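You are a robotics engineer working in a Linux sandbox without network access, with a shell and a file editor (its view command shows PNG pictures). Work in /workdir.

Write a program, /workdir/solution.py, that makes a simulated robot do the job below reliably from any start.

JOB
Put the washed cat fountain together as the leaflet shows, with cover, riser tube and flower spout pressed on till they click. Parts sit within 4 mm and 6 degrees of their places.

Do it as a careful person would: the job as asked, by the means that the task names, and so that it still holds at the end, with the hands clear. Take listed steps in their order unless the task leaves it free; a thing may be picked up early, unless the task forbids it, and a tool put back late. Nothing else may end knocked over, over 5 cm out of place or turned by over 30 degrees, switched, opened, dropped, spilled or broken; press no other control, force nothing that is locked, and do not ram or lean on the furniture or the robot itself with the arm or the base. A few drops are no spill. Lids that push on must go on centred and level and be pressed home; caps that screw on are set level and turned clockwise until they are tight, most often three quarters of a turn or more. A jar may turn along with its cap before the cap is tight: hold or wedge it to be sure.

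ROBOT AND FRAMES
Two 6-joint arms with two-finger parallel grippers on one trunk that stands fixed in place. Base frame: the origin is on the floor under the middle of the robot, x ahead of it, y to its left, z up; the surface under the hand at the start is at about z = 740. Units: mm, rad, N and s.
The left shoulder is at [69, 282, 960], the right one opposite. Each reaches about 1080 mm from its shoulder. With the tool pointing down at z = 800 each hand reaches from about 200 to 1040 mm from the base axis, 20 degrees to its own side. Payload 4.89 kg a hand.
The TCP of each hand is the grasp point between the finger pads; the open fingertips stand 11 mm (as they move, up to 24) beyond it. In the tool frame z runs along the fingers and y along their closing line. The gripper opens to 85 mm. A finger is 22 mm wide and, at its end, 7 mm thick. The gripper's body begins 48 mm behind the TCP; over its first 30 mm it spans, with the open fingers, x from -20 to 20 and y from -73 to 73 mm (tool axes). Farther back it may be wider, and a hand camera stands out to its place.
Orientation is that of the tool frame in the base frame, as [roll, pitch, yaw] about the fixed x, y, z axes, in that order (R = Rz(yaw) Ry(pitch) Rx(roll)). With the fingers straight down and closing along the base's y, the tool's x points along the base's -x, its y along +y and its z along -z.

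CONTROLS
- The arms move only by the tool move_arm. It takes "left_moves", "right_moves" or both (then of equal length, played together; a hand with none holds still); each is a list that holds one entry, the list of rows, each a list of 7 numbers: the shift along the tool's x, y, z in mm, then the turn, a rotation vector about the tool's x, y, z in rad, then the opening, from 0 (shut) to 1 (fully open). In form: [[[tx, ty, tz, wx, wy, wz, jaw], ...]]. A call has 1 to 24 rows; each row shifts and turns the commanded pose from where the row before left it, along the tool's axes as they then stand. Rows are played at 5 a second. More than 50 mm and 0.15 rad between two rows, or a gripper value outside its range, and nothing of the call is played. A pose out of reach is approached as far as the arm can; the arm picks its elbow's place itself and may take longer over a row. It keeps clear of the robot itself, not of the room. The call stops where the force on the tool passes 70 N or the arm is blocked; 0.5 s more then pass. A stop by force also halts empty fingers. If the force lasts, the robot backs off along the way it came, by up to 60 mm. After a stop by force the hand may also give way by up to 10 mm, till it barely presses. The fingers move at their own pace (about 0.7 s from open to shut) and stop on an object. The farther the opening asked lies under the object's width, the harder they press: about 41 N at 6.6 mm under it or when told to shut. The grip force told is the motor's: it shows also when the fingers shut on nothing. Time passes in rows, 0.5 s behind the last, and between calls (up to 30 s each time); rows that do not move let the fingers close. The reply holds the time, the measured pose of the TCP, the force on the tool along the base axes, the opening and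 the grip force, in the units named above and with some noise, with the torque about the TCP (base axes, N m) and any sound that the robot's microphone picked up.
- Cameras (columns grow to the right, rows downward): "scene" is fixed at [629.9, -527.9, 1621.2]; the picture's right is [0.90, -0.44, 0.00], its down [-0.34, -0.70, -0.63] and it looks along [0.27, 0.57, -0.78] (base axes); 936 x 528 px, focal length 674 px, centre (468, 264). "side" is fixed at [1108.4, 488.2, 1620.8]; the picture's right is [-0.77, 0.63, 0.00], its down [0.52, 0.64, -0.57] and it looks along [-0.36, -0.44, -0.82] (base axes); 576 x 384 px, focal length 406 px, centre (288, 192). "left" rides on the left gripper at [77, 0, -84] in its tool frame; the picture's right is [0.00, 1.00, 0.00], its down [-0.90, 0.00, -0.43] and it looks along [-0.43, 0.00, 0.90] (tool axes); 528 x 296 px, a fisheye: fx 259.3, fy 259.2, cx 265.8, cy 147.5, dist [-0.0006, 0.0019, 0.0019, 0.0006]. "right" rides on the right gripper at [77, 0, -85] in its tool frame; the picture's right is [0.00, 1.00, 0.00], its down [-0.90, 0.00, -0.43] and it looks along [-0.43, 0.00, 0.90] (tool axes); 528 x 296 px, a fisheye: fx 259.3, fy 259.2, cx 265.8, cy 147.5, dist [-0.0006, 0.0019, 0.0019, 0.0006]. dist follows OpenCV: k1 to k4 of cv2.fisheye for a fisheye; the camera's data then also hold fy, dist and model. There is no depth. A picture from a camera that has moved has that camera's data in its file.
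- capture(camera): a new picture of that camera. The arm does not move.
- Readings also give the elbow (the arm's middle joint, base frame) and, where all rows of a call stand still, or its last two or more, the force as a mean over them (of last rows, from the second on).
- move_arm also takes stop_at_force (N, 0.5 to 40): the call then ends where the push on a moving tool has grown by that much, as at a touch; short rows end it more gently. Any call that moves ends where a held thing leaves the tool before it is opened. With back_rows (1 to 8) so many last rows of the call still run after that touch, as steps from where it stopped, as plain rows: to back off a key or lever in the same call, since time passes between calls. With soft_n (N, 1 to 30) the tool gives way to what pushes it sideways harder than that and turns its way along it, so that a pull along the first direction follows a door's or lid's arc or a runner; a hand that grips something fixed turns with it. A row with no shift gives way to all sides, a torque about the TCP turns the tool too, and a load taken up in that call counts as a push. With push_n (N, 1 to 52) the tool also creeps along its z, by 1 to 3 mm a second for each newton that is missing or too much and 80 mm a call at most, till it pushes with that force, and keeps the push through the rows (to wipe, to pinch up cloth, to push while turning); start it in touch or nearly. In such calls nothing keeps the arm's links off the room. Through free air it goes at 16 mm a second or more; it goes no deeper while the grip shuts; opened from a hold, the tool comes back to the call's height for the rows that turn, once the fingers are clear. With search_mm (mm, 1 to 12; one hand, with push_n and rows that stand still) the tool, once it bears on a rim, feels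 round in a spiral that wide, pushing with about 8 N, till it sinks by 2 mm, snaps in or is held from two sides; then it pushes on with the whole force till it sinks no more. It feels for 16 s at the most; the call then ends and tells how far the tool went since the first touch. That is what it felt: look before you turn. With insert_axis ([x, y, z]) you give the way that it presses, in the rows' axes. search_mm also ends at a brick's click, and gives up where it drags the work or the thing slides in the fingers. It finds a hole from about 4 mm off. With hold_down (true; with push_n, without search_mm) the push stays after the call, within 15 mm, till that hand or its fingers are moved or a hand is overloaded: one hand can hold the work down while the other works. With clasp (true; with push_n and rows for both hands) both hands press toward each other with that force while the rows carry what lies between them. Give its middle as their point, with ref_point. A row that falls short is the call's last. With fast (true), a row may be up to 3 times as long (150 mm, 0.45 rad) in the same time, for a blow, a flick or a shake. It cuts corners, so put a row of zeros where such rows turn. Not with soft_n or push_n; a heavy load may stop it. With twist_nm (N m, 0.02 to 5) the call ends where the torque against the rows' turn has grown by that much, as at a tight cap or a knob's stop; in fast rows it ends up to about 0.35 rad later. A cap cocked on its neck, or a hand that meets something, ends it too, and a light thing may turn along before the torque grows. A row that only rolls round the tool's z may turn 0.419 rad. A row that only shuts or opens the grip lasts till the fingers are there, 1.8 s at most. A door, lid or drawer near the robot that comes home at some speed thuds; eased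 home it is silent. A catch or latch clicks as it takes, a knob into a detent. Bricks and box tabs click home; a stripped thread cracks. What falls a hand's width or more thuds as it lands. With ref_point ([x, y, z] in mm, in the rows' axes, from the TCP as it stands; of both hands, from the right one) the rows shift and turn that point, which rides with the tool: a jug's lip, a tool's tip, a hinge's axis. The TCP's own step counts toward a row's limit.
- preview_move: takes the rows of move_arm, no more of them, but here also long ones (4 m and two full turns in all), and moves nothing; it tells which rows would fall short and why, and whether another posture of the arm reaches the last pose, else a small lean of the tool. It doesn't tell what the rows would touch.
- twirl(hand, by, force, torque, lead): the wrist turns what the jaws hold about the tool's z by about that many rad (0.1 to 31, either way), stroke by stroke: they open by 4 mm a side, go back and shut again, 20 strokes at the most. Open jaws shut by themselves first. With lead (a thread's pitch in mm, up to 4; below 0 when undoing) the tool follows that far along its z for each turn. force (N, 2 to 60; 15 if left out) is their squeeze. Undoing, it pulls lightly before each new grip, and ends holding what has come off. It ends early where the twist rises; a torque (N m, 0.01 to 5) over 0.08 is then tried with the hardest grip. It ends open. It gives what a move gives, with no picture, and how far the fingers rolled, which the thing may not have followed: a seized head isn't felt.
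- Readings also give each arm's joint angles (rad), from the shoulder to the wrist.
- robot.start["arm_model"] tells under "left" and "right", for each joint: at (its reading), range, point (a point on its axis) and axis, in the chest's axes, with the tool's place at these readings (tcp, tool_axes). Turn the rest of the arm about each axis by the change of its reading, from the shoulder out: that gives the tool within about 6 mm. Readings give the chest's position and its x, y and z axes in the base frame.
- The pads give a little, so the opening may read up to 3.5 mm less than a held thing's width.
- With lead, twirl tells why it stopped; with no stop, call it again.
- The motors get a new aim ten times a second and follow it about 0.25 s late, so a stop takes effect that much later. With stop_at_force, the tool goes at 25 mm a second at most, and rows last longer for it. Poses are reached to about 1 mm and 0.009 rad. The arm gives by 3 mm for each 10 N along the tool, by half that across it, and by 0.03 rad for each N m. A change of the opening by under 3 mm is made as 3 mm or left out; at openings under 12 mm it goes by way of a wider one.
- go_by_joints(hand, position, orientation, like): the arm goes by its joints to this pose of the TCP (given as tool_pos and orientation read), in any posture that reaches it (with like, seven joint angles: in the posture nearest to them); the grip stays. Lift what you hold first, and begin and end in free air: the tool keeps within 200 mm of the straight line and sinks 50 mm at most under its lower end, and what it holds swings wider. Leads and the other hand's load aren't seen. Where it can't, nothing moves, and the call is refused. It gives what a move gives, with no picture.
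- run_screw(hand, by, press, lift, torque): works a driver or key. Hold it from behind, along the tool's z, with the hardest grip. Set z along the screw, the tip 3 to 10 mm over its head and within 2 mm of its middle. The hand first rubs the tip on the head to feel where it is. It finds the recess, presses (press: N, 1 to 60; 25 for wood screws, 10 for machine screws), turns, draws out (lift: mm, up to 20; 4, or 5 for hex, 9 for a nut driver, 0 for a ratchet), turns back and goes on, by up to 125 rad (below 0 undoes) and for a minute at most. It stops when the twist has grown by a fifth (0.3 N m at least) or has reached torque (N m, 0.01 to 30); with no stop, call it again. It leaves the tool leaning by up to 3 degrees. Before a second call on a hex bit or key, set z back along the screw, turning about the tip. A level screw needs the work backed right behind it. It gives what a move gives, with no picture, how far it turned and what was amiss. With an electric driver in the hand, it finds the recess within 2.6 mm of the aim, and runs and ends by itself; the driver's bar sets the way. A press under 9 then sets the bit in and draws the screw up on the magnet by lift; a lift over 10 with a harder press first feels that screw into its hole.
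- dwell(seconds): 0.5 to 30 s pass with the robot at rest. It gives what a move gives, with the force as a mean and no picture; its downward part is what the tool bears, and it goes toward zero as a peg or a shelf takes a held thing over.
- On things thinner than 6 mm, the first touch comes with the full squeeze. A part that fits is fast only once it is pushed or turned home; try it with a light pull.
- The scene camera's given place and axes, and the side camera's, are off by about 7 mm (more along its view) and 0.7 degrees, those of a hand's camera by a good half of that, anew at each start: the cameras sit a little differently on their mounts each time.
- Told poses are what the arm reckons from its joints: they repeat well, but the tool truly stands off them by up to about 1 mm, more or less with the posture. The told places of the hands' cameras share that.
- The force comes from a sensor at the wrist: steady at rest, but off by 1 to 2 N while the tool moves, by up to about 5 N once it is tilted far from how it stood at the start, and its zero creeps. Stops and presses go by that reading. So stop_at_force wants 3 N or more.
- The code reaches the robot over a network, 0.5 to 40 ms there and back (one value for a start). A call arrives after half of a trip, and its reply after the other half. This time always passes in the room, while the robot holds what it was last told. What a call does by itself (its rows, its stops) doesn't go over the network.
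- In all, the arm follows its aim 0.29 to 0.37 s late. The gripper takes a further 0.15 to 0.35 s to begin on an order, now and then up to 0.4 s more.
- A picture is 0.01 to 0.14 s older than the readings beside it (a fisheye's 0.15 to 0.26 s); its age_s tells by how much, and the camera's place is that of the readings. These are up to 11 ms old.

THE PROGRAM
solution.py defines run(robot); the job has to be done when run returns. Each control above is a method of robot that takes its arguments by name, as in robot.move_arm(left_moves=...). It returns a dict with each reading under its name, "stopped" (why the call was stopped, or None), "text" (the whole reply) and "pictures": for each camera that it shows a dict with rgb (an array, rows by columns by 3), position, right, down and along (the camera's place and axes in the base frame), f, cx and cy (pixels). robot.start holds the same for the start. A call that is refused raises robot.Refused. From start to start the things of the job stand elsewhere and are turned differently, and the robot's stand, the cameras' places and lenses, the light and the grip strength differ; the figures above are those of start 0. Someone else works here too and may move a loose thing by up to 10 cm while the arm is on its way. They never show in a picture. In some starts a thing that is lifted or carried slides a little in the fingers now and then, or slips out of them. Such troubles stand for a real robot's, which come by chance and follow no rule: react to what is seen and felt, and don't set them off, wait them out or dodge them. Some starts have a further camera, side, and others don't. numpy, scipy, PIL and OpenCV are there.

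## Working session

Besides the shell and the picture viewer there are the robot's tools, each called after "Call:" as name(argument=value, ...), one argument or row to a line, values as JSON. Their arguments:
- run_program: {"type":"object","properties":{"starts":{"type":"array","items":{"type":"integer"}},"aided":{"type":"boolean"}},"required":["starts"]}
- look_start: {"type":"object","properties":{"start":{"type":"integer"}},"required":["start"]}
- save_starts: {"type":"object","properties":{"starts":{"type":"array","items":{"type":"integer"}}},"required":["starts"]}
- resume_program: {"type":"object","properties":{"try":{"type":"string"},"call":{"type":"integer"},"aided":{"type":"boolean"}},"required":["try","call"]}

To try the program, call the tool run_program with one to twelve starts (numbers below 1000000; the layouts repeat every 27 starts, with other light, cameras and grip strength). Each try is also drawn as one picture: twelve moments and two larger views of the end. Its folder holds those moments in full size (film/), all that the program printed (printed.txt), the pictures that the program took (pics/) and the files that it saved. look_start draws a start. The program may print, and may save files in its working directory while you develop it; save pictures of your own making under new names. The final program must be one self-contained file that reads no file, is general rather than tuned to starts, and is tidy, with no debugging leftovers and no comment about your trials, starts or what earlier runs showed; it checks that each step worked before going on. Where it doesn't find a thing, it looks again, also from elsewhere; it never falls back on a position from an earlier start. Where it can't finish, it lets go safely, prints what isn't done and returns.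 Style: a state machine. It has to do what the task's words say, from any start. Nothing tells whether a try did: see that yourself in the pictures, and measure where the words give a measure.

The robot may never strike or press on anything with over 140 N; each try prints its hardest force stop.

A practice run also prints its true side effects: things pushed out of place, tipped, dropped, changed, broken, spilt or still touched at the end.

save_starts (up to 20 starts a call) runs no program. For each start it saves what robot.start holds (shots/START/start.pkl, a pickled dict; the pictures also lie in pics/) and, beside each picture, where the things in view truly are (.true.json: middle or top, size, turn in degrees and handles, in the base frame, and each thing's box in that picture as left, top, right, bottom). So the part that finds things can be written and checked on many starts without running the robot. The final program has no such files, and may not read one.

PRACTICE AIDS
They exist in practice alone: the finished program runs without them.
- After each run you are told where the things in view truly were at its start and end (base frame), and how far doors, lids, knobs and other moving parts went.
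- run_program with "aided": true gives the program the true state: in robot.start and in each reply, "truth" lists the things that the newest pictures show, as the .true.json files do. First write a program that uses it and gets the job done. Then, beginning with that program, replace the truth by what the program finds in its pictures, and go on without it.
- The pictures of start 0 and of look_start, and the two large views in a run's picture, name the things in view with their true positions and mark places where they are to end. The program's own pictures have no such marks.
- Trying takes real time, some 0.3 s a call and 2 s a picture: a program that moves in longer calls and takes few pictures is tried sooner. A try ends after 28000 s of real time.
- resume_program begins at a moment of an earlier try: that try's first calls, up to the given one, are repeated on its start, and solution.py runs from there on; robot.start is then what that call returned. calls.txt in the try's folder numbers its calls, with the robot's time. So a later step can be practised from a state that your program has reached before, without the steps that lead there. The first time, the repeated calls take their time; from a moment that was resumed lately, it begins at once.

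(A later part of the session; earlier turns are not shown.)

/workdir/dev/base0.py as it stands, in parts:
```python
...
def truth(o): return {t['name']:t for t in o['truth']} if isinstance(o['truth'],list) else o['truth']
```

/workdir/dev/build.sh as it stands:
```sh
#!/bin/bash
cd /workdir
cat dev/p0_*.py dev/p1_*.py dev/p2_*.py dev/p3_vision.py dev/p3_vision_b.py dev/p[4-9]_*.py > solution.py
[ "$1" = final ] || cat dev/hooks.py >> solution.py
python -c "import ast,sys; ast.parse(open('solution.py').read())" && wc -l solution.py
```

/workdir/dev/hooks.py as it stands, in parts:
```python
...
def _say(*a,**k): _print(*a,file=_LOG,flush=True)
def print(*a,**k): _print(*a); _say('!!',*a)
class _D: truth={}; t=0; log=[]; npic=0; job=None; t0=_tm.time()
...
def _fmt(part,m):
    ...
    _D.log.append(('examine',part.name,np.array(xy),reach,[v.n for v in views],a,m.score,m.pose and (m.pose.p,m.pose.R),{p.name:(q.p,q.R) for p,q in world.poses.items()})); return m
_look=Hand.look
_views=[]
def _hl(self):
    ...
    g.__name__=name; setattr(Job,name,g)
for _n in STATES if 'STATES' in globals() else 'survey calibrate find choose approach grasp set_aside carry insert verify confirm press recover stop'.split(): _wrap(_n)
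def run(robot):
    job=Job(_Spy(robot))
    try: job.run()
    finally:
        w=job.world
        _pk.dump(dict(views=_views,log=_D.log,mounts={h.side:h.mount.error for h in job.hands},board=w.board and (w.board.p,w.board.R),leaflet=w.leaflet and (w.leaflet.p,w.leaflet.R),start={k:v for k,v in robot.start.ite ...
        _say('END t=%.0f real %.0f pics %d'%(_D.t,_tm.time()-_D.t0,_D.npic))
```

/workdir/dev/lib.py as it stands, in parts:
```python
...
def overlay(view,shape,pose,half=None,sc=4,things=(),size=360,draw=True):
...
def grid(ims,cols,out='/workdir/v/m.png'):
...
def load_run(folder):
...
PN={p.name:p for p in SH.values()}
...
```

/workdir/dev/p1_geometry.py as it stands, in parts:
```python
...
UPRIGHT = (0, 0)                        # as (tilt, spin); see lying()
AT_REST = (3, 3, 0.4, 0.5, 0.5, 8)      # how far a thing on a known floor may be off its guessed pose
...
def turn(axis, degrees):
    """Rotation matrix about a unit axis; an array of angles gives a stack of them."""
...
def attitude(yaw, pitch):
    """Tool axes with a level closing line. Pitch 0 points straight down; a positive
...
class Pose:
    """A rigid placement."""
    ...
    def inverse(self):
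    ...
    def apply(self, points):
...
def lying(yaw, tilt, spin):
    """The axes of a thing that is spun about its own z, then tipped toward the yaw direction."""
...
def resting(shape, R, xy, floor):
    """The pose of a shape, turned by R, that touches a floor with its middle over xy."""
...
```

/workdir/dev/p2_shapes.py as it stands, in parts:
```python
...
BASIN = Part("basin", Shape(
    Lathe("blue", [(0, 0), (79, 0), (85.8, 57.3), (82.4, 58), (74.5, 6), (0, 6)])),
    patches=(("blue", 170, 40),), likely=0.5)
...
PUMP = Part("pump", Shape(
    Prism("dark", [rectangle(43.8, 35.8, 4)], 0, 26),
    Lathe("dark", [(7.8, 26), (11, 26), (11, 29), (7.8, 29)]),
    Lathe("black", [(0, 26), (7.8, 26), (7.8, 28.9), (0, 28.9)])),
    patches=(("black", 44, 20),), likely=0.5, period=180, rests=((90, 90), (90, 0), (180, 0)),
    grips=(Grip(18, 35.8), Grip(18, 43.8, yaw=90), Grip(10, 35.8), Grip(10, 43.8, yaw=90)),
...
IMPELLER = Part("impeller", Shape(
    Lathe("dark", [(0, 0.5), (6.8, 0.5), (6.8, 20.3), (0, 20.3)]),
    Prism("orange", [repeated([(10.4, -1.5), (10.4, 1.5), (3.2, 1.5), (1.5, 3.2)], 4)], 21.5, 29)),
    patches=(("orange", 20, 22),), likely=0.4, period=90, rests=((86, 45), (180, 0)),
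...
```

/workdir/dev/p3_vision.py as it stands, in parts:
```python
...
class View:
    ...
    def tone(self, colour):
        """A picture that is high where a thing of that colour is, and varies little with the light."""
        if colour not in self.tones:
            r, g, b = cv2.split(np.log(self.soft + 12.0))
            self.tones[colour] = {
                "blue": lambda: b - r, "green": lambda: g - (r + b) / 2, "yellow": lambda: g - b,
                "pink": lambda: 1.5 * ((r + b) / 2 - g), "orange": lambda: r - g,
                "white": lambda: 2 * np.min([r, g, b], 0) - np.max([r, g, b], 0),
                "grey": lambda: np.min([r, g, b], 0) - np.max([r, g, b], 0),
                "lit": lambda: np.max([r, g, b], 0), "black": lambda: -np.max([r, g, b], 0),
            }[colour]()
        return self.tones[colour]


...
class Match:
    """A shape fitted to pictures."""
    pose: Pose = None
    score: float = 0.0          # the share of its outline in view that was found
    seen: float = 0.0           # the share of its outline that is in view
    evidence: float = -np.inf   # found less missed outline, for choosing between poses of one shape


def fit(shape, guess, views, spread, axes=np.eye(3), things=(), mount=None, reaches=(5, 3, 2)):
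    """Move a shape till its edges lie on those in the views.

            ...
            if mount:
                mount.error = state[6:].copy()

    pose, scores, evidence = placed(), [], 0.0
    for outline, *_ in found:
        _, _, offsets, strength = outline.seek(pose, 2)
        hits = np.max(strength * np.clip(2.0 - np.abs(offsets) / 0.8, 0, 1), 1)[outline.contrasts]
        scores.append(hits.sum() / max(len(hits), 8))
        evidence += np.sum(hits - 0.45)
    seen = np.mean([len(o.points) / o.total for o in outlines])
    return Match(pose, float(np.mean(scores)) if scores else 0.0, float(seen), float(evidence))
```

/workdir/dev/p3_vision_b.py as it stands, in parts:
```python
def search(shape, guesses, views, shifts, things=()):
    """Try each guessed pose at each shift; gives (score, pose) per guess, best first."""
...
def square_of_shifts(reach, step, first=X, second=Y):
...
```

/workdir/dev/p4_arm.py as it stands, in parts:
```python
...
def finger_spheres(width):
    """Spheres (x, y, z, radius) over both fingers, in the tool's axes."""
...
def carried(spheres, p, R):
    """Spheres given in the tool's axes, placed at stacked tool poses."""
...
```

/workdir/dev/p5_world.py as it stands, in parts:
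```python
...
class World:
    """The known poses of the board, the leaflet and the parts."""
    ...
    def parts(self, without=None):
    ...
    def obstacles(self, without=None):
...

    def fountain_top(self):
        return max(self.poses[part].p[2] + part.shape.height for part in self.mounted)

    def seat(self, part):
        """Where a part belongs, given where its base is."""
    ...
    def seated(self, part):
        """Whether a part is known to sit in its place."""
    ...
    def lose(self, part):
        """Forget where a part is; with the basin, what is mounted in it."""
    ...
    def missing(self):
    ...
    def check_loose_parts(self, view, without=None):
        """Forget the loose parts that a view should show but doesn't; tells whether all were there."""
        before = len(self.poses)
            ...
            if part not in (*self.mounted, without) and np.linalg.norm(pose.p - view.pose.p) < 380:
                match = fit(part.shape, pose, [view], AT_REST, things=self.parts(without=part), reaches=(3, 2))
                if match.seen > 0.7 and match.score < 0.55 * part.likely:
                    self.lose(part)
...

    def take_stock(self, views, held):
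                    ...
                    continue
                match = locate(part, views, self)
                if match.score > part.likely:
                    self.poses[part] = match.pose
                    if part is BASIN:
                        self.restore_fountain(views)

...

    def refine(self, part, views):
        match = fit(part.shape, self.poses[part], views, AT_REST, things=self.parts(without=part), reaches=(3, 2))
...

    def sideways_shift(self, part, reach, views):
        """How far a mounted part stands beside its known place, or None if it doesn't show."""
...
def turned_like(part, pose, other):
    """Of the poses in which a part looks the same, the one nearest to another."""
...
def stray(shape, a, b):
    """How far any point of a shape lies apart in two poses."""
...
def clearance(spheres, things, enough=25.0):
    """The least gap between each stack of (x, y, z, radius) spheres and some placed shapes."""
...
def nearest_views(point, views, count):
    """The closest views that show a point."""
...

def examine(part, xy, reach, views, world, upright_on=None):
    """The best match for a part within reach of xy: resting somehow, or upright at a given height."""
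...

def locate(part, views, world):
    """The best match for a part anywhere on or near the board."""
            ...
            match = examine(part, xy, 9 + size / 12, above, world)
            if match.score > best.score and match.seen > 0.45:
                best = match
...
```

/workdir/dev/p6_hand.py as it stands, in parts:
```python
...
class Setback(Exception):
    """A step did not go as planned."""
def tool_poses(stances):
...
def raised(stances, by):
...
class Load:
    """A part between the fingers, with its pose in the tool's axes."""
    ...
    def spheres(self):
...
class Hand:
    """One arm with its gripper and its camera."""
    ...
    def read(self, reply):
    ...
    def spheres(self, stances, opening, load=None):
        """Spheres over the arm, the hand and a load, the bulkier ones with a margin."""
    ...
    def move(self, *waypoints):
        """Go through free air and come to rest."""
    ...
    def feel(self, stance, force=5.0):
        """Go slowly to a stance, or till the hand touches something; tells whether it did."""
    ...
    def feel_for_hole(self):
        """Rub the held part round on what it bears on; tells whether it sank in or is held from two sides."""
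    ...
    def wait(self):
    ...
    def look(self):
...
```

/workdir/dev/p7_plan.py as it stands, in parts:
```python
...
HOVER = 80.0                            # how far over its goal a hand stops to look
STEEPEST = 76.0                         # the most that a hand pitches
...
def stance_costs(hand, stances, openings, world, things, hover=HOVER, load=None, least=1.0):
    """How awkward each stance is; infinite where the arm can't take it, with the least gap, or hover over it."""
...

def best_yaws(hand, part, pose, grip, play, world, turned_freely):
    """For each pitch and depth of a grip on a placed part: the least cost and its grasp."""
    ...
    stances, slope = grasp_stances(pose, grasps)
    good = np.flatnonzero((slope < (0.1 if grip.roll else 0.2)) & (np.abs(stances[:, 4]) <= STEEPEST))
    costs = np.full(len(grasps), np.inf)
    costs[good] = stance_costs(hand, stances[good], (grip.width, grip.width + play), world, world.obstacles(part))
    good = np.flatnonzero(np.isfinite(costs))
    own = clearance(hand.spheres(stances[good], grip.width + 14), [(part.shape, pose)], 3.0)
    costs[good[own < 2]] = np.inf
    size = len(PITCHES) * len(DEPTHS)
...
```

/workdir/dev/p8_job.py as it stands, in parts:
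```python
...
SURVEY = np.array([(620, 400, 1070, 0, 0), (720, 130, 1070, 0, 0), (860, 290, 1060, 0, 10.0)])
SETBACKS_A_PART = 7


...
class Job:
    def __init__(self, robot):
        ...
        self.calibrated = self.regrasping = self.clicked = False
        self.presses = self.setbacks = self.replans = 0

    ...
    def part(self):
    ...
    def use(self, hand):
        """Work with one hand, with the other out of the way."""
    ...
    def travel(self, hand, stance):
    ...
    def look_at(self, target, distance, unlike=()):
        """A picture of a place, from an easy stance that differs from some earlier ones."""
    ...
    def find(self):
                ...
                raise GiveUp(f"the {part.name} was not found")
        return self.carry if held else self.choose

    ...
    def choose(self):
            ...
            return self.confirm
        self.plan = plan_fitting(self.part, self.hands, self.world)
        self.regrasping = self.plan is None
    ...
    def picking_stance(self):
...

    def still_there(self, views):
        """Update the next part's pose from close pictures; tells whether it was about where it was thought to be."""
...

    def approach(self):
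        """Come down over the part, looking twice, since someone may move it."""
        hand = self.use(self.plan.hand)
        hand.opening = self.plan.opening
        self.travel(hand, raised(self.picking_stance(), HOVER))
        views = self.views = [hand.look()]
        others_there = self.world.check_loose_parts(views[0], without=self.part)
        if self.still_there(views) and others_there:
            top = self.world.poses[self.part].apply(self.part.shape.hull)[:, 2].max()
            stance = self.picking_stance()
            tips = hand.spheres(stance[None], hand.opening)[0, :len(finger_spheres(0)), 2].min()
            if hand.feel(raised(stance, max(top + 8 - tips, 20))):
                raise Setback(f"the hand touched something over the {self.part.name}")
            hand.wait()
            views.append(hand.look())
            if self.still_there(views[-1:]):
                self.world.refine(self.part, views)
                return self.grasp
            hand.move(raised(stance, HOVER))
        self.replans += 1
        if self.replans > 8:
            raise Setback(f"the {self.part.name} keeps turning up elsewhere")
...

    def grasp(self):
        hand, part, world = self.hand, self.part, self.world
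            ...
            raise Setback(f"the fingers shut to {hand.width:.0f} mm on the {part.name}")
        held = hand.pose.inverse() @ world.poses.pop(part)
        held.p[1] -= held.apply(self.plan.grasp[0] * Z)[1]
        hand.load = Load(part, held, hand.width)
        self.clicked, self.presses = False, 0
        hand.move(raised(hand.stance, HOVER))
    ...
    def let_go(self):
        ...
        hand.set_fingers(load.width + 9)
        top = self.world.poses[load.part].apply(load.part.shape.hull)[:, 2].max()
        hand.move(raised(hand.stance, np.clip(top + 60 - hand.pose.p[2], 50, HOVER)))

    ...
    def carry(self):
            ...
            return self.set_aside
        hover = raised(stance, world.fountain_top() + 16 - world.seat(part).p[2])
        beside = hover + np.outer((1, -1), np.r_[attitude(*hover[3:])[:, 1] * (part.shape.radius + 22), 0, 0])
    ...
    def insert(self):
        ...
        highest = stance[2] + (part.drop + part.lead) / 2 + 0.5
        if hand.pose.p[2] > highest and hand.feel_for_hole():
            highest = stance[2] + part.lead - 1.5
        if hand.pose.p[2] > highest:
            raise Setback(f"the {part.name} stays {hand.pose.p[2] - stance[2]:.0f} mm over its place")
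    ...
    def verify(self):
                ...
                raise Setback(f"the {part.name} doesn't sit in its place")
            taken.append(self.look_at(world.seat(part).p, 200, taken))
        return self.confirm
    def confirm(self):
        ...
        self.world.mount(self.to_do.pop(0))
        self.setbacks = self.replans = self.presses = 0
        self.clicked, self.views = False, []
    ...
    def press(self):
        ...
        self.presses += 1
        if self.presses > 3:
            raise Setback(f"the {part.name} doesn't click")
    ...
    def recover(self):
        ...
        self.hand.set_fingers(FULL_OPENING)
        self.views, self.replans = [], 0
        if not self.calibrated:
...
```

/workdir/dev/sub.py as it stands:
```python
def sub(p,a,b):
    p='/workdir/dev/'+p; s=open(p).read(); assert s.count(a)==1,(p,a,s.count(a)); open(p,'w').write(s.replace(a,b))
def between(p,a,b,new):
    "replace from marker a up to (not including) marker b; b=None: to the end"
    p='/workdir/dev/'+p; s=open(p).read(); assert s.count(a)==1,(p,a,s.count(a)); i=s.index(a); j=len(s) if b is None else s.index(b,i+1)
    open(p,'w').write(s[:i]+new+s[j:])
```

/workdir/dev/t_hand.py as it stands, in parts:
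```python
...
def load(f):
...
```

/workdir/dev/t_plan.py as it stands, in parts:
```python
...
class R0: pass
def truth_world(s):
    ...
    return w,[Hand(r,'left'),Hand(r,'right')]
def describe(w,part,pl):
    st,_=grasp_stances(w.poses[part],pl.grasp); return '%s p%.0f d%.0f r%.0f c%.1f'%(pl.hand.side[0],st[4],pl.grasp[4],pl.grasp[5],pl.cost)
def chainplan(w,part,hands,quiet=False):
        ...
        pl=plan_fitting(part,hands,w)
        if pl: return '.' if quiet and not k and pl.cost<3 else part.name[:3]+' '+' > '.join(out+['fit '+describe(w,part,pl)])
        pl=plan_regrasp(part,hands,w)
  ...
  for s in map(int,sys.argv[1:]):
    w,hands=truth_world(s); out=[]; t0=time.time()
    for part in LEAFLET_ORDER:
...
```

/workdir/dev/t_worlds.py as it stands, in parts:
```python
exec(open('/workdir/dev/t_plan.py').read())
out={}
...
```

```bash
cd /workdir/dev; cat > /tmp/e4.py <<'EOF'
exec(open('/workdir/dev/sub.py').read())
sub('p3_vision.py','"orange": lambda: r - g,','"orange": lambda: r - (g + b) / 2,')
sub('p2_shapes.py','[(0, 0.5), (6.8, 0.5), (6.8, 20.3), (0, 20.3)]','[(0, 0), (6.8, 0), (6.8, 21), (0, 21)]')
sub('p2_shapes.py','(3.2, 1.5), (1.5, 3.2)], 4)], 21.5, 29)','(4.2, 1.5), (1.5, 4.2)], 4)], 21.5, 28.8)')
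sub('p7_plan.py','''    good = np.flatnonzero((slope < (0.1 if grip.roll else 0.2)) & (np.abs(stances[:, 4]) <= STEEPEST))
    costs = np.full(len(grasps), np.inf)
    costs[good] = stance_costs(hand, stances[good], (grip.width, grip.width + play), world, world.obstacles(part))
''','''    square = np.abs(grasps[:, 3]) == 90 if grip.roll else True
    good = np.flatnonzero(square & (slope < 0.3) & (np.abs(stances[:, 4]) <= STEEPEST))
    costs = np.full(len(grasps), np.inf)
    costs[good] = 30 * slope[good] ** 2 + stance_costs(
        hand, stances[good], (grip.width, grip.width + play), world, world.obstacles(without=part))
''')
sub('p7_plan.py','own = clearance(hand.spheres(stances[good], grip.width + 14), [(part.shape, pose)], 3.0)','own = clearance(hand.spheres(stances[good], grip.width + 13), [(part.shape, pose)], 3.0)')
sub('p7_plan.py','own < 2]]','own < 1.5]]')
between('p5_world.py','def examine(part','def locate(','''def resting_poses(part, rest, xy, floor):
    """A part lying in one way over xy, turned every way round."""
    yaws = np.arange(0, 360, 15) if rest[0] % 180 else np.arange(0, part.period or 1, 12)
    return [resting(part.shape, lying(yaw, *rest), xy, floor) for yaw in yaws]


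def examine(part, xy, reach, views, world, upright_on=None):
    """The best match for a part within reach of xy: resting somehow, or upright at a given height."""
    floor = float(world.floor(xy, part)) if upright_on is None else upright_on
    views = nearest_views(np.r_[xy, floor + part.shape.middle[2]], views, 2)
    if not views:
        return Match()
    shifts = square_of_shifts(reach, 1.3 * np.linalg.norm(views[0].pose.p - np.r_[xy, floor]) / views[0].focal[0])
    others, matches = world.parts(without=part), []
    for rest in (UPRIGHT, *part.rests) if upright_on is None else [UPRIGHT]:
        for _, guess in search(part.shape, resting_poses(part, rest, xy, floor), views, shifts, others)[:3]:
            matches.append(fit(part.shape, guess, views, AT_REST, things=others, reaches=(4, 3, 2)))
    return max(matches, key=lambda match: match.evidence)


def examine_leaning(part, xy, views, world):
    """The best match for a part near xy that may lean on something; needs views from several sides."""
    shape, others, matches = part.shape, world.parts(without=part), []
    for floor in set(world.floor(xy + square_of_shifts(12, 12)[:, :2], part)):
        for rest in (UPRIGHT, *part.rests):
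            guesses = resting_poses(part, rest, xy, floor)
            for _, pose in search(shape, guesses, views, square_of_shifts(12, 1.2), others)[:2]:
                for lean in (22, 15, 9):
                    guesses = [resting(shape, turn(axis, lean) @ pose.R, pose.apply(shape.middle), floor)
                               for axis in (0 * Z, X, -X, Y, -Y, Z, -Z)]
                    pose = search(shape, guesses, views, square_of_shifts(7, 1), others)[0][1]
                matches.append(fit(shape, pose, views, (3, 3, 3, 8, 8, 8), things=others))
    return max(matches, key=lambda match: match.evidence)


''')
EOF
python /tmp/e4.py; ./build.sh
cat >> lib.py <<'EOF'
def world_at(d,n):
    "the world as it was when view n was first examined"
    e=next(e for e in d['log'] if n in e[4][-1:])
    w=World(); w.board=Pose(*d['board']); w.leaflet=Pose(*d['leaflet']); w.poses={PN[k]:Pose(*q) for k,q in e[8].items()}; return w
def fmt(part,m,t):
    if m.pose is None: return 'none'
    h=m.pose.apply(part.shape.hull); return '%.2f ev %.0f tilt %.0f/%s err %s'%(m.score,m.evidence,m.pose.tilt,t['tilt'],m.pose.apply(part.shape.middle)-t['centre'])
EOF
cat > /tmp/t.py <<'EOF'
exec(open('/workdir/dev/lib.py').read()); np.set_printoptions(precision=1)
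vs,d=load_run('018_start18'); w=world_at(d,17); t=vs[20].truth['fountain pump']
for xy,ks in (((659,206),(17,18,19)),((663,208),(16,18,20)),((653,204),(16,17,19))):
    t0=time.time(); m=examine_leaning(PUMP,np.array(xy,float),[vs[k] for k in ks],w); print(ks,fmt(PUMP,m,t),'t%.0f'%(time.time()-t0))
for k in range(16,24):
    print(k,fmt(PUMP,examine(PUMP,m.pose.apply(PUMP.shape.middle)[:2],12,[vs[k]],w),t),'|',fmt(PUMP,fit(PUMP.shape,m.pose,[vs[k]],AT_REST,reaches=(4,3,2)),t))
vs,d=load_run('016_start2'); print(len(vs),[v.state[:4] for v in vs[14:]]); w=world_at(d,17); t=vs[17].truth['fountain pump']
_f=fit; L=[]
def fit(*a,**k): L.append(_f(*a,**k)); return L[-1]
for k in range(16,min(26,len(vs))):
    t=vs[k].truth['fountain pump']; L.clear(); m=examine(PUMP,np.array(t['centre'][:2]),12,[vs[k]],w); print(k,fmt(PUMP,m,t),[round(max(x.evidence for x in L[i:i+3])) for i in range(0,len(L),3)])
EOF
python /tmp/t.py
```

```text
1778 solution.py
(17, 18, 19) 0.70 ev 125 tilt 19/21 err [ 0.1 -0.6 -0.4] t12
(16, 18, 20) 0.73 ev 112 tilt 18/21 err [-0.2 -0.3 -0.5] t10
(16, 17, 19) 0.74 ev 141 tilt 20/21 err [-0.1 -0.6 -0.8] t10
16 0.63 ev 15 tilt 180/21 err [ 1.5 -0.1 -4.5] | 0.75 ev 40 tilt 20/21 err [-0.4 -0.5 -1. ]
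17 0.56 ev 16 tilt 0/21 err [-4.2 -2.3 -4.7] | 0.74 ev 46 tilt 20/21 err [-0.  -0.6 -1. ]
18 0.62 ev 19 tilt 90/21 err [ 1.4  0.2 -1.1] | 0.69 ev 32 tilt 20/21 err [ 0.6 -0.3 -0.9]
19 0.49 ev 5 tilt 90/21 err [ 2.3  0.5 -1.5] | 0.71 ev 52 tilt 20/21 err [-0.3 -0.8 -0.9]
20 0.65 ev 15 tilt 180/21 err [ 1.4  0.6 -4.5] | 0.77 ev 43 tilt 20/21 err [-0.6 -0.1 -1. ]
21 0.57 ev 18 tilt 0/21 err [-3.7 -1.7 -4.6] | 0.74 ev 47 tilt 20/21 err [ 0.  -0.2 -0.9]
22 0.64 ev 22 tilt 90/21 err [ 1.   0.1 -1.1] | 0.74 ev 42 tilt 20/21 err [ 0.4 -0.2 -1. ]
23 0.51 ev 8 tilt 90/21 err [ 1.8  0.3 -1.5] | 0.71 ev 52 tilt 20/21 err [-0.6 -0.7 -0.8]
60 ['appr', 'appr', 'find', 'appr', 'find', 'find', 'appr', 'appr', 'find', 'find', 'appr', 'find', 'find', 'appr', 'find', 'find', 'appr', 'find', 'find', 'find', 'appr', 'find', 'find', 'appr', 'find', 'find', 'appr', 'find', 'find', 'appr', 'find', 'appr', 'find', 'appr', 'find', 'appr', 'find', 'find', 'find', 'find', 'find', 'find', 'find', 'find', 'find', 'find']
16 0.78 ev 25 tilt 180/180 err [ 0.9 -1.9  0.1] [6, 11, 5, 25]
17 0.73 ev 30 tilt 180/180 err [ 0.1 -0.9  0.1] [0, 9, 9, 30]
18 0.74 ev 19 tilt 180/180 err [ 0.6 -1.1  0.1] [-2, 10, 0, 19]
19 0.77 ev 18 tilt 180/180 err [ 0.4 -0.9  0.1] [-2, -3, 13, 18]
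20 0.84 ev 33 tilt 180/180 err [ 0.6 -0.7 -0.1] [11, 16, 2, 33]
21 0.72 ev 28 tilt 180/180 err [ 0.2 -0.6  0.2] [-2, 12, 7, 28]
22 0.76 ev 20 tilt 180/180 err [ 0.7 -1.1  0.1] [0, 2, -2, 20]
23 0.78 ev 20 tilt 180/180 err [ 0.2 -1.   0.1] [-2, 0, 14, 20]
24 0.00 ev 0 tilt 0/180 err [-11.5 -11.5   0.1] [0, 0, 0, 0]
25 0.00 ev 0 tilt 0/180 err [-11.2 -11.2   0.1] [0, 0, 0, 0]
```

```bash
cd /workdir/dev; cat > /tmp/e5.py <<'EOF'
exec(open('/workdir/dev/sub.py').read())
sub('p3_vision.py','''for choosing between poses of one shape
''','''for choosing between poses of one shape

    def proves(self, part):
        return self.score > part.likely and self.seen > 0.4
''')
sub('p3_vision.py','np.sum(hits - 0.45)','np.sum(hits - 0.4)')
sub('p5_world.py','''                if match.score > part.likely:
                    self.poses[part] = match.pose
                    if part is BASIN:''','''                if match.proves(part):
                    self.poses[part] = match.pose
                    if part is BASIN:''')
between('p5_world.py','    def refine(self, part, views):','    def sideways_shift','''    def refit(self, part, views):
        return fit(part.shape, self.poses[part], views, AT_REST, things=self.parts(without=part), reaches=(4, 3, 2))

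    def still_there(self, part, views):
        """Update a loose part's pose from close views, or forget it; tells whether the last shows it unmoved."""
        before, as_before = self.poses[part], self.refit(part, views[-1:])
        match = examine(part, before.apply(part.shape.middle)[:2], 12, views[-1:], self)
        if as_before.evidence > match.evidence + 8:
            match = as_before
        if not match.proves(part):
            self.lose(part)
            return False
        self.poses[part] = turned_like(part, match.pose, before)
        if stray(part.shape, self.poses[part], before) > 6:
            return False
        if (match := self.refit(part, views)).proves(part):
            self.poses[part] = match.pose
        return True

''')
sub('p5_world.py','''                match = fit(part.shape, pose, [view], AT_REST, things=self.parts(without=part), reaches=(3, 2))
''','''                match = self.refit(part, [view])
''')
sub('p5_world.py','''        if match.score > part.likely:
            self.poses[part] = match.pose
        return match.score > part.likely and self.seated(part)''','''        if match.proves(part):
            self.poses[part] = match.pose
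        return match.proves(part) and self.seated(part)''')
sub('p5_world.py','match.seen > 0.45:','match.seen > 0.4:')
between('p8_job.py','        return self.carry if held else self.choose','        self.plan = plan_fitting','''        if held:
            return self.carry
        return self.inspect if self.part in world.last_seen else self.choose

    def inspect(self):
        """Look closely, from three sides, at a part that has moved or fallen."""
        part, world = self.part, self.world
        self.inspections += 1
        if self.inspections > 5:
            raise Setback(f"the {part.name} keeps turning up elsewhere")
        middle = world.poses[part].apply(part.shape.middle)
        self.views, taken = [], []
        for _ in range(3):
            taken.append(self.look_at(middle, CLOSE_UP, taken))
        if world.seated(part):
            return self.verify if self.presses <= PRESSES_A_TRY else self.choose
        match = examine_leaning(part, middle[:2], self.views, world) if self.views else Match()
        if not match.proves(part):
            world.lose(part)
            return self.find
        world.poses[part] = match.pose
        world.last_seen.pop(part, None)
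        return self.choose

    # ---- taking a part ----

    def choose(self):
        """Plan how to fit the next part, or else how to put it down so that it can be."""
''')
between('p8_job.py','    def still_there(self, views):','    def grasp(self):','''    def approach(self):
        """Come down over the part, looking twice, since someone may move it."""
        hand, part, world = self.use(self.plan.hand), self.part, self.world
        hand.opening = self.plan.opening
        self.travel(hand, raised(self.picking_stance(), HOVER))
        views = [hand.look()]
        others_there = world.check_loose_parts(views[0], without=part)
        if world.still_there(part, views) and others_there:
            stance = self.picking_stance()
            tips = carried(finger_spheres(hand.opening), *tool_poses(stance[None]))[..., 2].min()
            if hand.feel(raised(stance, max(world.top(part) + 8 - tips, 20))):
                raise Setback(f"the hand touched something over the {part.name}")
            hand.wait()
            views.append(hand.look())
            if world.still_there(part, views):
                return self.grasp
            hand.move(raised(stance, HOVER))
        self.views = views[-1:]
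        return self.find if world.missing() else self.inspect

''')
sub('p8_job.py','''        held = hand.pose.inverse() @ world.poses.pop(part)
        held.p[1] -= held.apply(self.plan.grasp[0] * Z)[1]
        hand.load = Load(part, held, hand.width)
''','''        hand.load = Load(part, squeezed(hand.pose.inverse() @ world.poses.pop(part), self.plan.grasp), hand.width)
''')
sub('p7_plan.py','''def best_yaws(''','''def squeezed(pose, grasp):
    """A part's pose in the tool's axes once the pads have centred and squared it."""
    height, _, yaw, pitch, _, roll = grasp
    closing, point = pose.R @ attitude(yaw, pitch) @ turn(Z, roll) @ Y, pose.apply(height * Z)
    return Pose(point * (1, 0, 1), Rotation.from_rotvec(np.cross(closing, Y)).as_matrix()) @ Pose(-point) @ pose


def best_yaws(''')
sub('p5_world.py','''    def fountain_top(self):
        return max(self.poses[part].p[2] + part.shape.height for part in self.mounted)
''','''    def top(self, *parts):
        return max(self.poses[part].apply(part.shape.hull)[:, 2].max() for part in parts)
''')
sub('p8_job.py','world.fountain_top()','world.top(*world.mounted)')
sub('p8_job.py','''        top = self.world.poses[load.part].apply(load.part.shape.hull)[:, 2].max()
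        hand.move(raised(hand.stance, np.clip(top + 60 - hand.pose.p[2], 50, HOVER)))''','''        hand.move(raised(hand.stance, np.clip(self.world.top(load.part) + 60 - hand.pose.p[2], 50, HOVER)))''')
sub('p8_job.py','self.presses = self.setbacks = self.replans = 0','self.presses = self.setbacks = self.inspections = 0')
sub('p8_job.py','self.setbacks = self.replans = self.presses = 0','self.presses = self.setbacks = self.inspections = 0')
sub('p8_job.py','self.views, self.replans = [], 0','self.views, self.inspections = [], 0')
sub('p8_job.py','SETBACKS_A_PART = 7\n','CLOSE_UP = 200.0\nSETBACKS_A_PART = 7\nPRESSES_A_TRY = 3\n')
sub('p8_job.py','if self.presses > 3:','if self.presses > PRESSES_A_TRY:')
sub('p8_job.py','world.seat(part).p, 200, taken','world.seat(part).p, CLOSE_UP, taken')
sub('p8_job.py','''        if hand.pose.p[2] > highest and hand.feel_for_hole():
            highest = stance[2] + part.lead - 1.5
        if hand.pose.p[2] > highest:''','''        if hand.pose.p[2] > highest and not hand.heard_click and hand.feel_for_hole():
            highest = stance[2] + part.lead - 1.5
        if hand.pose.p[2] > highest and not hand.heard_click:''')
sub('hooks.py','survey calibrate find choose','survey calibrate find inspect choose')
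sub('hooks.py','_look=Hand.look\n','''_exl=examine_leaning
def examine_leaning(part,xy,views,world):
    m=_exl(part,xy,views,world); _say('    leaning',[v.n for v in views],_fmt(part,m))
    _D.log.append(('leaning',part.name,np.array(xy),0,[v.n for v in views],(),m.score,(m.pose.p,m.pose.R),{p.name:(q.p,q.R) for p,q in world.poses.items()})); return m
_look=Hand.look
''')
sub('hooks.py','dict(views=_views,','dict(views=_views[:80],')
EOF
python /tmp/e5.py; ./build.sh; sed -i "s/if quiet and not k and pl.cost<3/if quiet and not k and pl.cost<3 and not pl.grasp[5]/" t_plan.py
python - <<'EOF'
s=open('/workdir/dev/t_plan.py').read()
s=s.replace("def describe(","""def stored_world(s):
    b,l,ps,st=pickle.load(open('/workdir/data/worlds.pkl','rb'))[s]
    w=World(); w.board=Pose(*b); w.leaflet=Pose(*l); w.poses={PN[n]:Pose(*q) for n,q in ps.items()}
    r=R0(); r.start=st; return w,[Hand(r,'left'),Hand(r,'right')]
def describe(""").replace("w,hands=truth_world(s); out=[]","w,hands=stored_world(s); out=[]")
open('/workdir/dev/t_plan.py','w').write(s)
EOF
(python t_plan.py $(seq 0 13) > /tmp/f1.txt 2>&1 & python t_plan.py $(seq 14 26) > /tmp/f2.txt 2>&1; wait); cat /tmp/f1.txt /tmp/f2.txt | sed 's/\. | //g'; grep -h -A3 "^VERIFY" ../runs/01[78]_*/log.txt | grep -o "examine.* seen [0-9.]*" | awk '$NF<0.62' | grep -v basin | head
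```

```text
1809 solution.py
0 ris fit l p-22 d3 r0 c4.4 | . t8
1 . t7
2 . t7
3 ris fit l p-22 d3 r0 c4.3 | . t7
4 ris l p-0 d6 r0 c0.5 to 90 > fit r p22 d3 r0 c4.4 | . t12
5 ris fit l p22 d3 r0 c4.4 | . t6
6 imp fit l p34 d2 r0 c4.3 | cov fit r p22 d3 r0 c3.1 | ris l p-0 d6 r90 c0.5 to 90 > fit l p22 d3 r0 c4.4 | . t9
7 ris l p0 d6 r90 c0.6 to 90 > fit r p22 d3 r0 c4.4 | . t15
8 ris fit l p-22 d3 r0 c4.4 | . t8
9 . t4
10 cov fit l p30 d2 r0 c3.5 | ris fit l p22 d3 r0 c4.4 | . t7
11 ris fit l p-23 d3 r0 c4.5 | . t7
12 ris fit r p22 d3 r0 c4.4 | . t5
13 . t7
14 ris fit l p30 d2 r0 c4.5 | . t8
15 ris fit l p-22 d3 r0 c4.4 | . t6
16 ris fit l p22 d3 r0 c4.4 | . t6
17 ris fit l p-37 d0 r0 c4.5 | . t8
18 ris fit l p-22 d3 r0 c4.3 | . t7
19 ris fit l p-23 d3 r0 c4.4 | . t8
20 ris fit l p23 d3 r0 c4.7 | . t7
21 ris fit l p-22 d3 r0 c4.4 | . t7
22 ris r p0 d6 r90 c0.5 to 90 > fit l p15 d3 r0 c5.9 | . t7
23 ris fit l p-22 d3 r0 c4.4 | . t5
24 ris fit l p-23 d3 r0 c4.3 | . t7
25 ris l p0 d6 r0 c0.7 to 90 > fit l p22 d3 r0 c4.4 | . t7
26 ris fit l p-38 d0 r0 c5.0 | . t6
examine [50] dish 1.00 seen 0.58
examine [56] dish 1.00 seen 0.58
```

```bash
cd /workdir/dev; cat > /tmp/e6.py <<'EOF'
exec(open('/workdir/dev/sub.py').read())
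sub('p8_job.py','''        self.inspections += 1
        if self.inspections > 5:
            raise Setback(f"the {part.name} keeps turning up elsewhere")
''','''        self.detours += 1
        if self.detours > 7:
            raise Setback(f"the {part.name} keeps turning up elsewhere")
''')
sub('p8_job.py','''        others_there = world.check_loose_parts(views[0], without=part)
''','''        others_there = self.detours > 2 or world.check_loose_parts(views[0], without=part)
        self.detours += not others_there
''')
s=open('/workdir/dev/p8_job.py').read().replace('self.inspections','self.detours'); open('/workdir/dev/p8_job.py','w').write(s)
EOF
python /tmp/e6.py; ./build.sh; grep -n "1[01][0-9]\.[0-9]" ../runs/018_start18/calls.txt | cut -c1-100 | head -12; grep -n "t=11[0-9]\| 11[0-9]\.[0-9] " ../runs/016_start2/calls.txt | cut -c1-100 | head
```

```text
1810 solution.py
40:40 104.8 s move_arm
41:41 106.4 s move_arm
42:42 108.8 s move_arm
43:43 110.3 s move_arm
44:44 111.8 s move_arm
45:45 113.9 s move_arm
46:46 116.2 s move_arm
47:47 116.2 s capture
244:244 1104.2 s move_arm
245:245 1106.8 s move_arm
246:246 1106.8 s capture
44:44 110.6 s move_arm
45:45 112.9 s move_arm
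46:46 114.3 s move_arm
47:47 115.8 s move_arm
48:48 117.7 s move_arm
49:49 119.0 s move_arm
50:50 119.1 s capture
```

Call:
resume_program(
  try="018_start18",
  call=45,
  aided=true,
)

```text
start 18: the program ran to its end; ended at 429 s after 67 calls; force stops 0; side effects: none; picture: runs/019_start18/film.png
truly, at the start (base frame, mm): fountain basin middle [769.0, 9.0, 779.0], turned -155.0 degrees; fountain pump middle [681.0, 205.0, 764.0], turned -60.0 degrees; pump impeller middle [689.0, 264.0, 765.0], turned -122.0 degrees; drinking dish middle [891.0, -241.0, 767.0], turned -153.0 degrees; carbon filter ring middle [946.0, 168.0, 758.0], turned 42.0 degrees; impeller cover middle [951.0, 36.0, 762.0], turned -76.0 degrees; riser tube middle [770.0, 222.0, 758.0], turned 47.0 degrees; flower spout middle [868.0, 351.0, 763.0], turned -24.0 degrees; drying board middle [864.0, 17.0, 749.0], turned -86.0 degrees
truly, at the end (base frame, mm): fountain basin middle [769.0, 9.0, 779.0], turned -155.0 degrees; fountain pump middle [657.0, 206.0, 759.0], turned -64.0 degrees; pump impeller middle [689.0, 264.0, 765.0], turned -122.0 degrees; drinking dish middle [891.0, -241.0, 767.0], turned -153.0 degrees; carbon filter ring middle [946.0, 168.0, 758.0], turned 42.0 degrees; impeller cover middle [951.0, 36.0, 762.0], turned -76.0 degrees; riser tube middle [769.0, 223.0, 758.0], turned 135.0 degrees; flower spout middle [868.0, 351.0, 763.0], turned -24.0 degrees; tea towel middle [357.0, 763.0, 882.0], its own corners [[183.0, 864.0, 880.0], [184.0, 860.0, 882.0], [191.0, 862.0, 883.0], [196.0, 862.0, 886.0]], 27% lying open
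the pump was not found
Not fitted: pump, impeller, cover, riser tube, dish, filter ring, flower spout
```

Call:
resume_program(
  try="016_start2",
  call=48,
  aided=true,
)

```text
start 2: the program ran to its end; ended at 1342 s after 451 calls; force stops 0; side effects: none; picture: runs/020_start2/film.png
truly, at the start (base frame, mm): fountain basin middle [742.0, -85.0, 779.0], turned -92.0 degrees; fountain pump middle [758.0, 67.0, 764.0], turned -105.0 degrees; pump impeller middle [762.0, 270.0, 765.0], turned -77.0 degrees; drinking dish middle [884.0, -298.0, 767.0], turned 2.0 degrees; carbon filter ring middle [891.0, -120.0, 758.0], turned -139.0 degrees; impeller cover middle [984.0, 92.0, 762.0], turned -51.0 degrees; riser tube middle [845.0, 195.0, 779.0], turned -92.0 degrees; flower spout middle [1013.0, 269.0, 763.0], turned 25.0 degrees
truly, at the end (base frame, mm): fountain basin middle [742.0, -85.0, 779.0], turned -92.0 degrees; fountain pump middle [742.0, -85.0, 770.0], turned -92.0 degrees; pump impeller middle [742.0, -85.0, 779.0], turned -5.0 degrees; drinking dish middle [742.0, -86.0, 817.0], turned 1.0 degrees; carbon filter ring middle [742.0, -86.0, 811.0], turned -139.0 degrees; impeller cover middle [742.0, -85.0, 795.0], turned -51.0 degrees; riser tube middle [742.0, -85.0, 827.0], turned -92.0 degrees; flower spout middle [742.0, -85.0, 861.0], turned 25.0 degrees; tea towel middle [437.0, 744.0, 882.0], its own corners [[275.0, 864.0, 880.0], [276.0, 860.0, 882.0], [283.0, 860.0, 883.0], [287.0, 860.0, 886.0]], 27% lying open; ironing board middle [337.0, 746.0, 439.0], turned -2.0 degrees
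inspect: the pump keeps turning up elsewhere
inspect: the pump keeps turning up elsewhere
The fountain is put together.
```

```bash
cd /workdir/dev; grep "pump" ../runs/019_start18/log.txt | grep "examine" | grep -E "at \[ ?6[0-9][0-9]" | cut -c1-150 | head -12; grep -v " move " ../runs/020_start2/log.txt | sed -n '/^FIND/,$p' | grep "pump\|plan" | grep -v "^CHOOSE\|^APPR" | cut -c1-140 | head -40
```

```text
    examine [11, 12, 13] pump 0.45 seen 0.95 at [648.1 207.  740. ] tilt 0.1 yaw 133 ERR [-8.9  1.  -4.6] tilt 21 dyaw 17
    examine [11, 12, 13] pump 0.56 seen 0.78 at [675.  179.8 757.9] tilt 89.9 yaw -90 ERR [  3.6 -26.3  -1.1] tilt 21 dyaw -26
    examine [11, 12, 13] pump 0.37 seen 0.81 at [676.2   7.2 773.5] tilt 89.9 yaw 90 ERR [  33.6 -198.8   14.5] tilt 21 dyaw -26
    examine [14] pump 0.37 seen 1.00 at [664.4 196.7 761.9] tilt 90.0 yaw -118 ERR [ -4.3 -15.    2.9] tilt 21 dyaw -54
    examine [14] pump 0.48 seen 0.93 at [652.5 204.8 739.9] tilt 0.2 yaw 102 ERR [-4.5 -1.1 -4.6] tilt 21 dyaw -14
    examine [14] pump 0.35 seen 1.00 at [657.2 190.7 761.9] tilt 90.0 yaw 3 ERR [  4.4 -27.8   2.9] tilt 21 dyaw 67
    examine [14, 15] pump 0.48 seen 0.97 at [653.  205.3 739.7] tilt 0.3 yaw 125 ERR [-4.1 -0.7 -4.8] tilt 21 dyaw 9
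    examine [14, 15] pump 0.40 seen 1.00 at [663.6 185.5 757.9] tilt 89.9 yaw -151 ERR [ 0.2 -9.2 -1.1] tilt 21 dyaw -87
    examine [14, 15, 16] pump 0.46 seen 0.97 at [653.2 205.3 739.7] tilt 0.3 yaw 119 ERR [-3.8 -0.8 -4.8] tilt 21 dyaw 3
    examine [14, 15, 16] pump 0.34 seen 1.00 at [651.4 182.2 757.5] tilt 89.8 yaw 92 ERR [  8.7 -23.5  -1.4] tilt 21 dyaw -24
    examine [14, 15, 16] pump 0.26 seen 0.91 at [656.2 199.3 757.8] tilt 90.0 yaw -153 ERR [-6.7  4.9 -1.2] tilt 21 dyaw -89
    examine [15, 16, 17] pump 0.46 seen 0.97 at [653.2 205.3 739.7] tilt 0.3 yaw 119 ERR [-3.8 -0.8 -4.8] tilt 21 dyaw 3
FIND [pump] t=187 real 167 left [ 741.1  -86.2  891.1 -165.    -0. ]
    examine [13] pump 0.22 seen 1.00 at [747.5 -88.3 755.6] tilt 0.1 yaw 71 ERR [ -80.5 -162.3    6.1] tilt 180 dyaw -35
    examine [11, 12, 13] pump 0.51 seen 0.75 at [831.6  63.8 778.5] tilt 180.0 yaw -74 ERR [  3.6 -10.2  -0. ] tilt 180 dyaw -0
    examine [11, 12, 13] pump 0.36 seen 0.69 at [682.4 -73.2 777.5] tilt 90.2 yaw 3 ERR [-159.9 -146.5   13.5] tilt 180 dyaw 77
    examine [11, 12, 13] pump 0.85 seen 0.76 at [829.   73.2 778.3] tilt 179.9 yaw -75 ERR [ 1.1 -0.8 -0.2] tilt 180 dyaw -1
    plan left grasp [ 10.   35.8   0.  127.5   7.5   0. ] pick [826.   84.4 777.2 105.  -52.5] cost 3.3 REGRASP
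    examine [14] pump 0.49 seen 1.00 at [829.1  73.3 778.7] tilt 180.0 yaw -75 ERR [ 1.1 -0.7  0.2] tilt 180 dyaw -1
    LOSE pump
FIND [pump] t=220 real 215 left [825.8  84.3 856.7 105.  -52.7]
    examine [14] pump 0.23 seen 1.00 at [747.2 -78.8 755.6] tilt 0.1 yaw 81 ERR [ -80.7 -152.8    6.1] tilt 180 dyaw -25
    examine [14] pump 0.28 seen 0.33 at [772.1  23.1 778.6] tilt 180.0 yaw -17 ERR [-55.9 -50.9   0.1] tilt 180 dyaw 57
    examine [14] pump 0.23 seen 0.54 at [726.6  29.2 778.6] tilt 180.0 yaw -93 ERR [-101.4  -44.8    0.1] tilt 180 dyaw -19
    examine [14] pump 0.58 seen 0.78 at [684.8 -60.1 777.6] tilt 90.3 yaw -52 ERR [-151.5 -124.1   13.5] tilt 180 dyaw 22
    examine [14] pump 0.07 seen 0.48 at [775.9  11.6 778.6] tilt 180.0 yaw -104 ERR [-52.1 -62.4   0.1] tilt 180 dyaw -30
    examine [14] pump 0.21 seen 0.68 at [726.9   8.3 767.5] tilt 90.0 yaw 11 ERR [-98.6 -78.9   3.5] tilt 180 dyaw 85
INSPECT [pump] t=220 real 224 left [825.8  84.3 856.7 105.  -52.7]
    leaning [15, 16, 17] pump 0.14 seen 0.44 at [691.5 -87.  757.4] tilt 97.0 yaw -121 ERR [-147.5 -154.3   -8.1] tilt 180 dyaw -47
    LOSE pump
FIND [pump] t=241 real 266 left [677.2 -53.7 879.6 -74.8   0.1]
    examine [17] pump 0.27 seen 0.52 at [738.3 -88.  755.6] tilt 0.0 yaw 119 ERR [ -89.7 -162.     6.1] tilt 180 dyaw 13
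    examine [15, 16, 17] pump 0.70 seen 1.00 at [830.7  72.5 778.3] tilt 179.9 yaw -75 ERR [ 2.7 -1.5 -0.1] tilt 180 dyaw -1
INSPECT [pump] t=241 real 269 left [677.2 -53.7 879.6 -74.8   0.1]
    leaning [18, 19, 20] pump 0.69 seen 1.00 at [828.5  73.3 778.5] tilt 179.7 yaw -75 ERR [ 0.4 -0.7 -0. ] tilt 180 dyaw -1
    plan left grasp [ 10.   35.8   0.  127.5   7.5   0. ] pick [825.4  84.4 777.3 105.3 -52.5] cost 3.3 REGRASP
    examine [21] pump 0.49 seen 1.00 at [828.5  73.8 778.6] tilt 179.9 yaw -75 ERR [ 0.6 -0.2  0.1] tilt 180 dyaw -1
    LOSE pump
FIND [pump] t=296 real 329 left [825.6  84.3 857.4 105.2 -52.6]
    examine [21] pump 0.25 seen 1.00 at [746.3 -80.6 755.6] tilt 0.2 yaw 81 ERR [ -81.7 -154.6    6.1] tilt 180 dyaw -25
    examine [21] pump 0.24 seen 0.34 at [772.4  23.4 778.6] tilt 180.0 yaw -17 ERR [-55.6 -50.6   0.1] tilt 180 dyaw 57
    examine [21] pump 0.25 seen 0.54 at [725.7  28.1 778.6] tilt 180.0 yaw -93 ERR [-102.3  -45.9    0.1] tilt 180 dyaw -19
    examine [21] pump 0.53 seen 0.80 at [683.  -60.5 777.6] tilt 90.3 yaw -48 ERR [-153.5 -124.7   13.5] tilt 180 dyaw 26
    examine [21] pump 0.16 seen 0.73 at [789.6   1.5 767.5] tilt 90.0 yaw -42 ERR [-47.  -82.2   3.5] tilt 180 dyaw 32
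    examine [21] pump 0.22 seen 0.58 at [724.4  24.6 778.6] tilt 180.0 yaw -100 ERR [-103.6  -49.4    0.1] tilt 180 dyaw -26
INSPECT [pump] t=296 real 337 left [825.6  84.3 857.4 105.2 -52.6]
    leaning [22, 23, 24] pump 0.20 seen 0.51 at [688.5 -82.4 757.7] tilt 92.9 yaw -122 ERR [-150.6 -149.6   -7. ] tilt 180 dyaw -48
    LOSE pump
FIND [pump] t=316 real 377 left [673.4 -54.3 879.9 -89.8   0.1]
    examine [24] pump 0.20 seen 0.71 at [736.4 -89.7 755.6] tilt 0.0 yaw 101 ERR [ -91.6 -163.7    6.1] tilt 180 dyaw -5
    examine [22, 23, 24] pump 0.63 seen 0.60 at [828.   77.6 771.5] tilt 90.1 yaw 118 ERR [ 4.  -9.2  7.5] tilt 180 dyaw 12
    examine [22, 23, 24] pump 0.92 seen 0.12 at [831.7  74.4 749.6] tilt 0.0 yaw 105 ERR [3.7 0.4 0.1] tilt 180 dyaw -1
```

```bash
cd /workdir/dev; grep -v " move " ../runs/020_start2/log.txt | sed -n '/^GRASP/,/^CONFIRM/p' | cut -c1-160 | head -40; python - <<'EOF'
exec(open('/workdir/dev/lib.py').read())
vs,d=load_run('020_start2')
P=Pose((828.5,73.5,778.6),lying(0,180,0)); e=[e for e in d['log'] if e[4]==[14] and e[1]=='pump'][0]; P=Pose(*e[7])
grid([overlay(vs[14],PUMP.shape,P,size=296),vs[14].rgb.astype(np.uint8)[...,::-1]],2)
EOF
```

```text
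GRASP [pump] t=381 real 462 left [826.1  84.5 803.1 105.  -52.7]
    width 35.8
SET_ASIDE [pump] t=391 real 473 left [825.7  85.6 858.5 105.5 -53.2]
    in hand True shift [-2.9 -0.3  2.3] turn [-0.1  7.8  0.4] ERR [ 0.7 -0.8 -0.9] tilt 178 dyaw -1 NOMINAL [-0.1  0.9  1.9] 
CHOOSE [pump] t=410 real 502 left [ 746.4  109.4  855.7 -160.2   45.5]
    plan right grasp [ 18.   35.8 180.  -37.5   4.5   0. ] pick [712.1  97.  782.2  19.6  52.5] cost 4.5 
APPROACH [pump] t=410 real 502 left [ 746.4  109.4  855.7 -160.2   45.5]
    examine [31] pump 0.94 seen 1.00 at [744.  107.7 771.6] tilt 89.9 yaw -91 ERR [ 2.6  0.3 -0.4] tilt 90 dyaw 70
    examine [32] pump 0.96 seen 1.00 at [719.  99. 772.] tilt 89.9 yaw -45 ERR [ 2.6  0.2 -0. ] tilt 90 dyaw -64
INSPECT [pump] t=433 real 528 right [713.7  97.1 862.2  20.   52.8]
    leaning [33, 34, 35] pump 0.77 seen 1.00 at [742.9 107.3 771.7] tilt 90.1 yaw -35 ERR [ 1.4 -0.  -0.4] tilt 90 dyaw -54
CHOOSE [pump] t=446 real 552 right [732.8  98.7 874.6 -89.9  -0.2]
    plan left grasp [ 18.   35.8 180.  -37.5   4.5   0. ] pick [712.8  96.6 782.3  19.7  52.6] cost 4.5 
APPROACH [pump] t=446 real 553 right [732.8  98.7 874.6 -89.9  -0.2]
    examine [36] pump 0.94 seen 1.00 at [743.  108.4 771.5] tilt 90.0 yaw 101 ERR [ 1.5  1.  -0.5] tilt 90 dyaw 82
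    examine [37] pump 0.84 seen 1.00 at [716.9  98.3 772.3] tilt 90.0 yaw 122 ERR [-0.6  1.5  0.3] tilt 90 dyaw -77
INSPECT [pump] t=479 real 588 left [712.8  97.5 861.6  20.   52.8]
    leaning [38, 39, 40] pump 0.72 seen 1.00 at [743.  107.6 771.8] tilt 90.2 yaw -52 ERR [ 1.5  0.3 -0.2] tilt 90 dyaw -71
CHOOSE [pump] t=493 real 614 left [ 726.7  102.8  874.6 -134.9    0.1]
    plan right grasp [ 18.   35.8 180.  -37.5   4.5   0. ] pick [712.8  97.1 782.4  19.4  52.7] cost 4.5 
APPROACH [pump] t=493 real 614 left [ 726.7  102.8  874.6 -134.9    0.1]
    examine [41] pump 0.93 seen 1.00 at [744.1 107.9 771.6] tilt 89.9 yaw -86 ERR [ 2.7  0.4 -0.4] tilt 90 dyaw 75
    examine [42] pump 0.95 seen 1.00 at [719.2  99.  772.3] tilt 90.0 yaw -78 ERR [2.8 0.2 0.3] tilt 90 dyaw 83
INSPECT [pump] t=528 real 652 right [713.8  97.2 862.4  19.9  52.4]
    leaning [43, 44, 45] pump 0.75 seen 1.00 at [742.9 107.3 771.5] tilt 90.1 yaw -27 ERR [ 1.4 -0.2 -0.5] tilt 90 dyaw -46
CHOOSE [pump] t=541 real 678 right [733.3  98.7 875.2 -89.9  -0. ]
    plan left grasp [ 18.   35.8 180.  -37.5   4.5   0. ] pick [712.8  96.3 782.1  20.1  52.6] cost 4.5 
APPROACH [pump] t=541 real 678 right [733.3  98.7 875.2 -89.9  -0. ]
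    examine [46] pump 0.94 seen 1.00 at [743.2 108.6 771.5] tilt 89.9 yaw 142 ERR [ 1.7  1.2 -0.5] tilt 90 dyaw -57
    examine [47] pump 0.90 seen 1.00 at [718.1  99.1 772. ] tilt 90.1 yaw 130 ERR [ 1.6  0.4 -0. ] tilt 90 dyaw -69
INSPECT [pump] t=574 real 714 left [712.6  97.4 861.6  19.6  52.8]
!! inspect: the pump keeps turning up elsewhere
RECOVER [pump] t=574 real 714 left [712.6  97.4 861.6  19.6  52.8]
    LOSE pump
FIND [pump] t=578 real 717 left [712.8  97.7 920.4  19.6  52.8]
    examine [48] pump 0.17 seen 1.00 at [740.2 -87.2 755.6] tilt 0.0 yaw 121 ERR [  11.2 -190.2   -1.9] tilt 90 dyaw -78
    examine [48] pump 0.89 seen 1.00 at [743.  107.6 771.5] tilt 90.2 yaw 22 ERR [ 1.6  0.2 -0.5] tilt 90 dyaw 3
INSPECT [pump] t=580 real 721 left [694.5  93.1 947.3  15.   -0.3]
    leaning [49, 50, 51] pump 0.67 seen 1.00 at [742.9 107.5 771.8] tilt 90.0 yaw -70 ERR [ 1.5  0.1 -0.2] tilt 90 dyaw -89
CHOOSE [pump] t=596 real 747 left [728.6 108.1 873.4 104.9   0.1]
```

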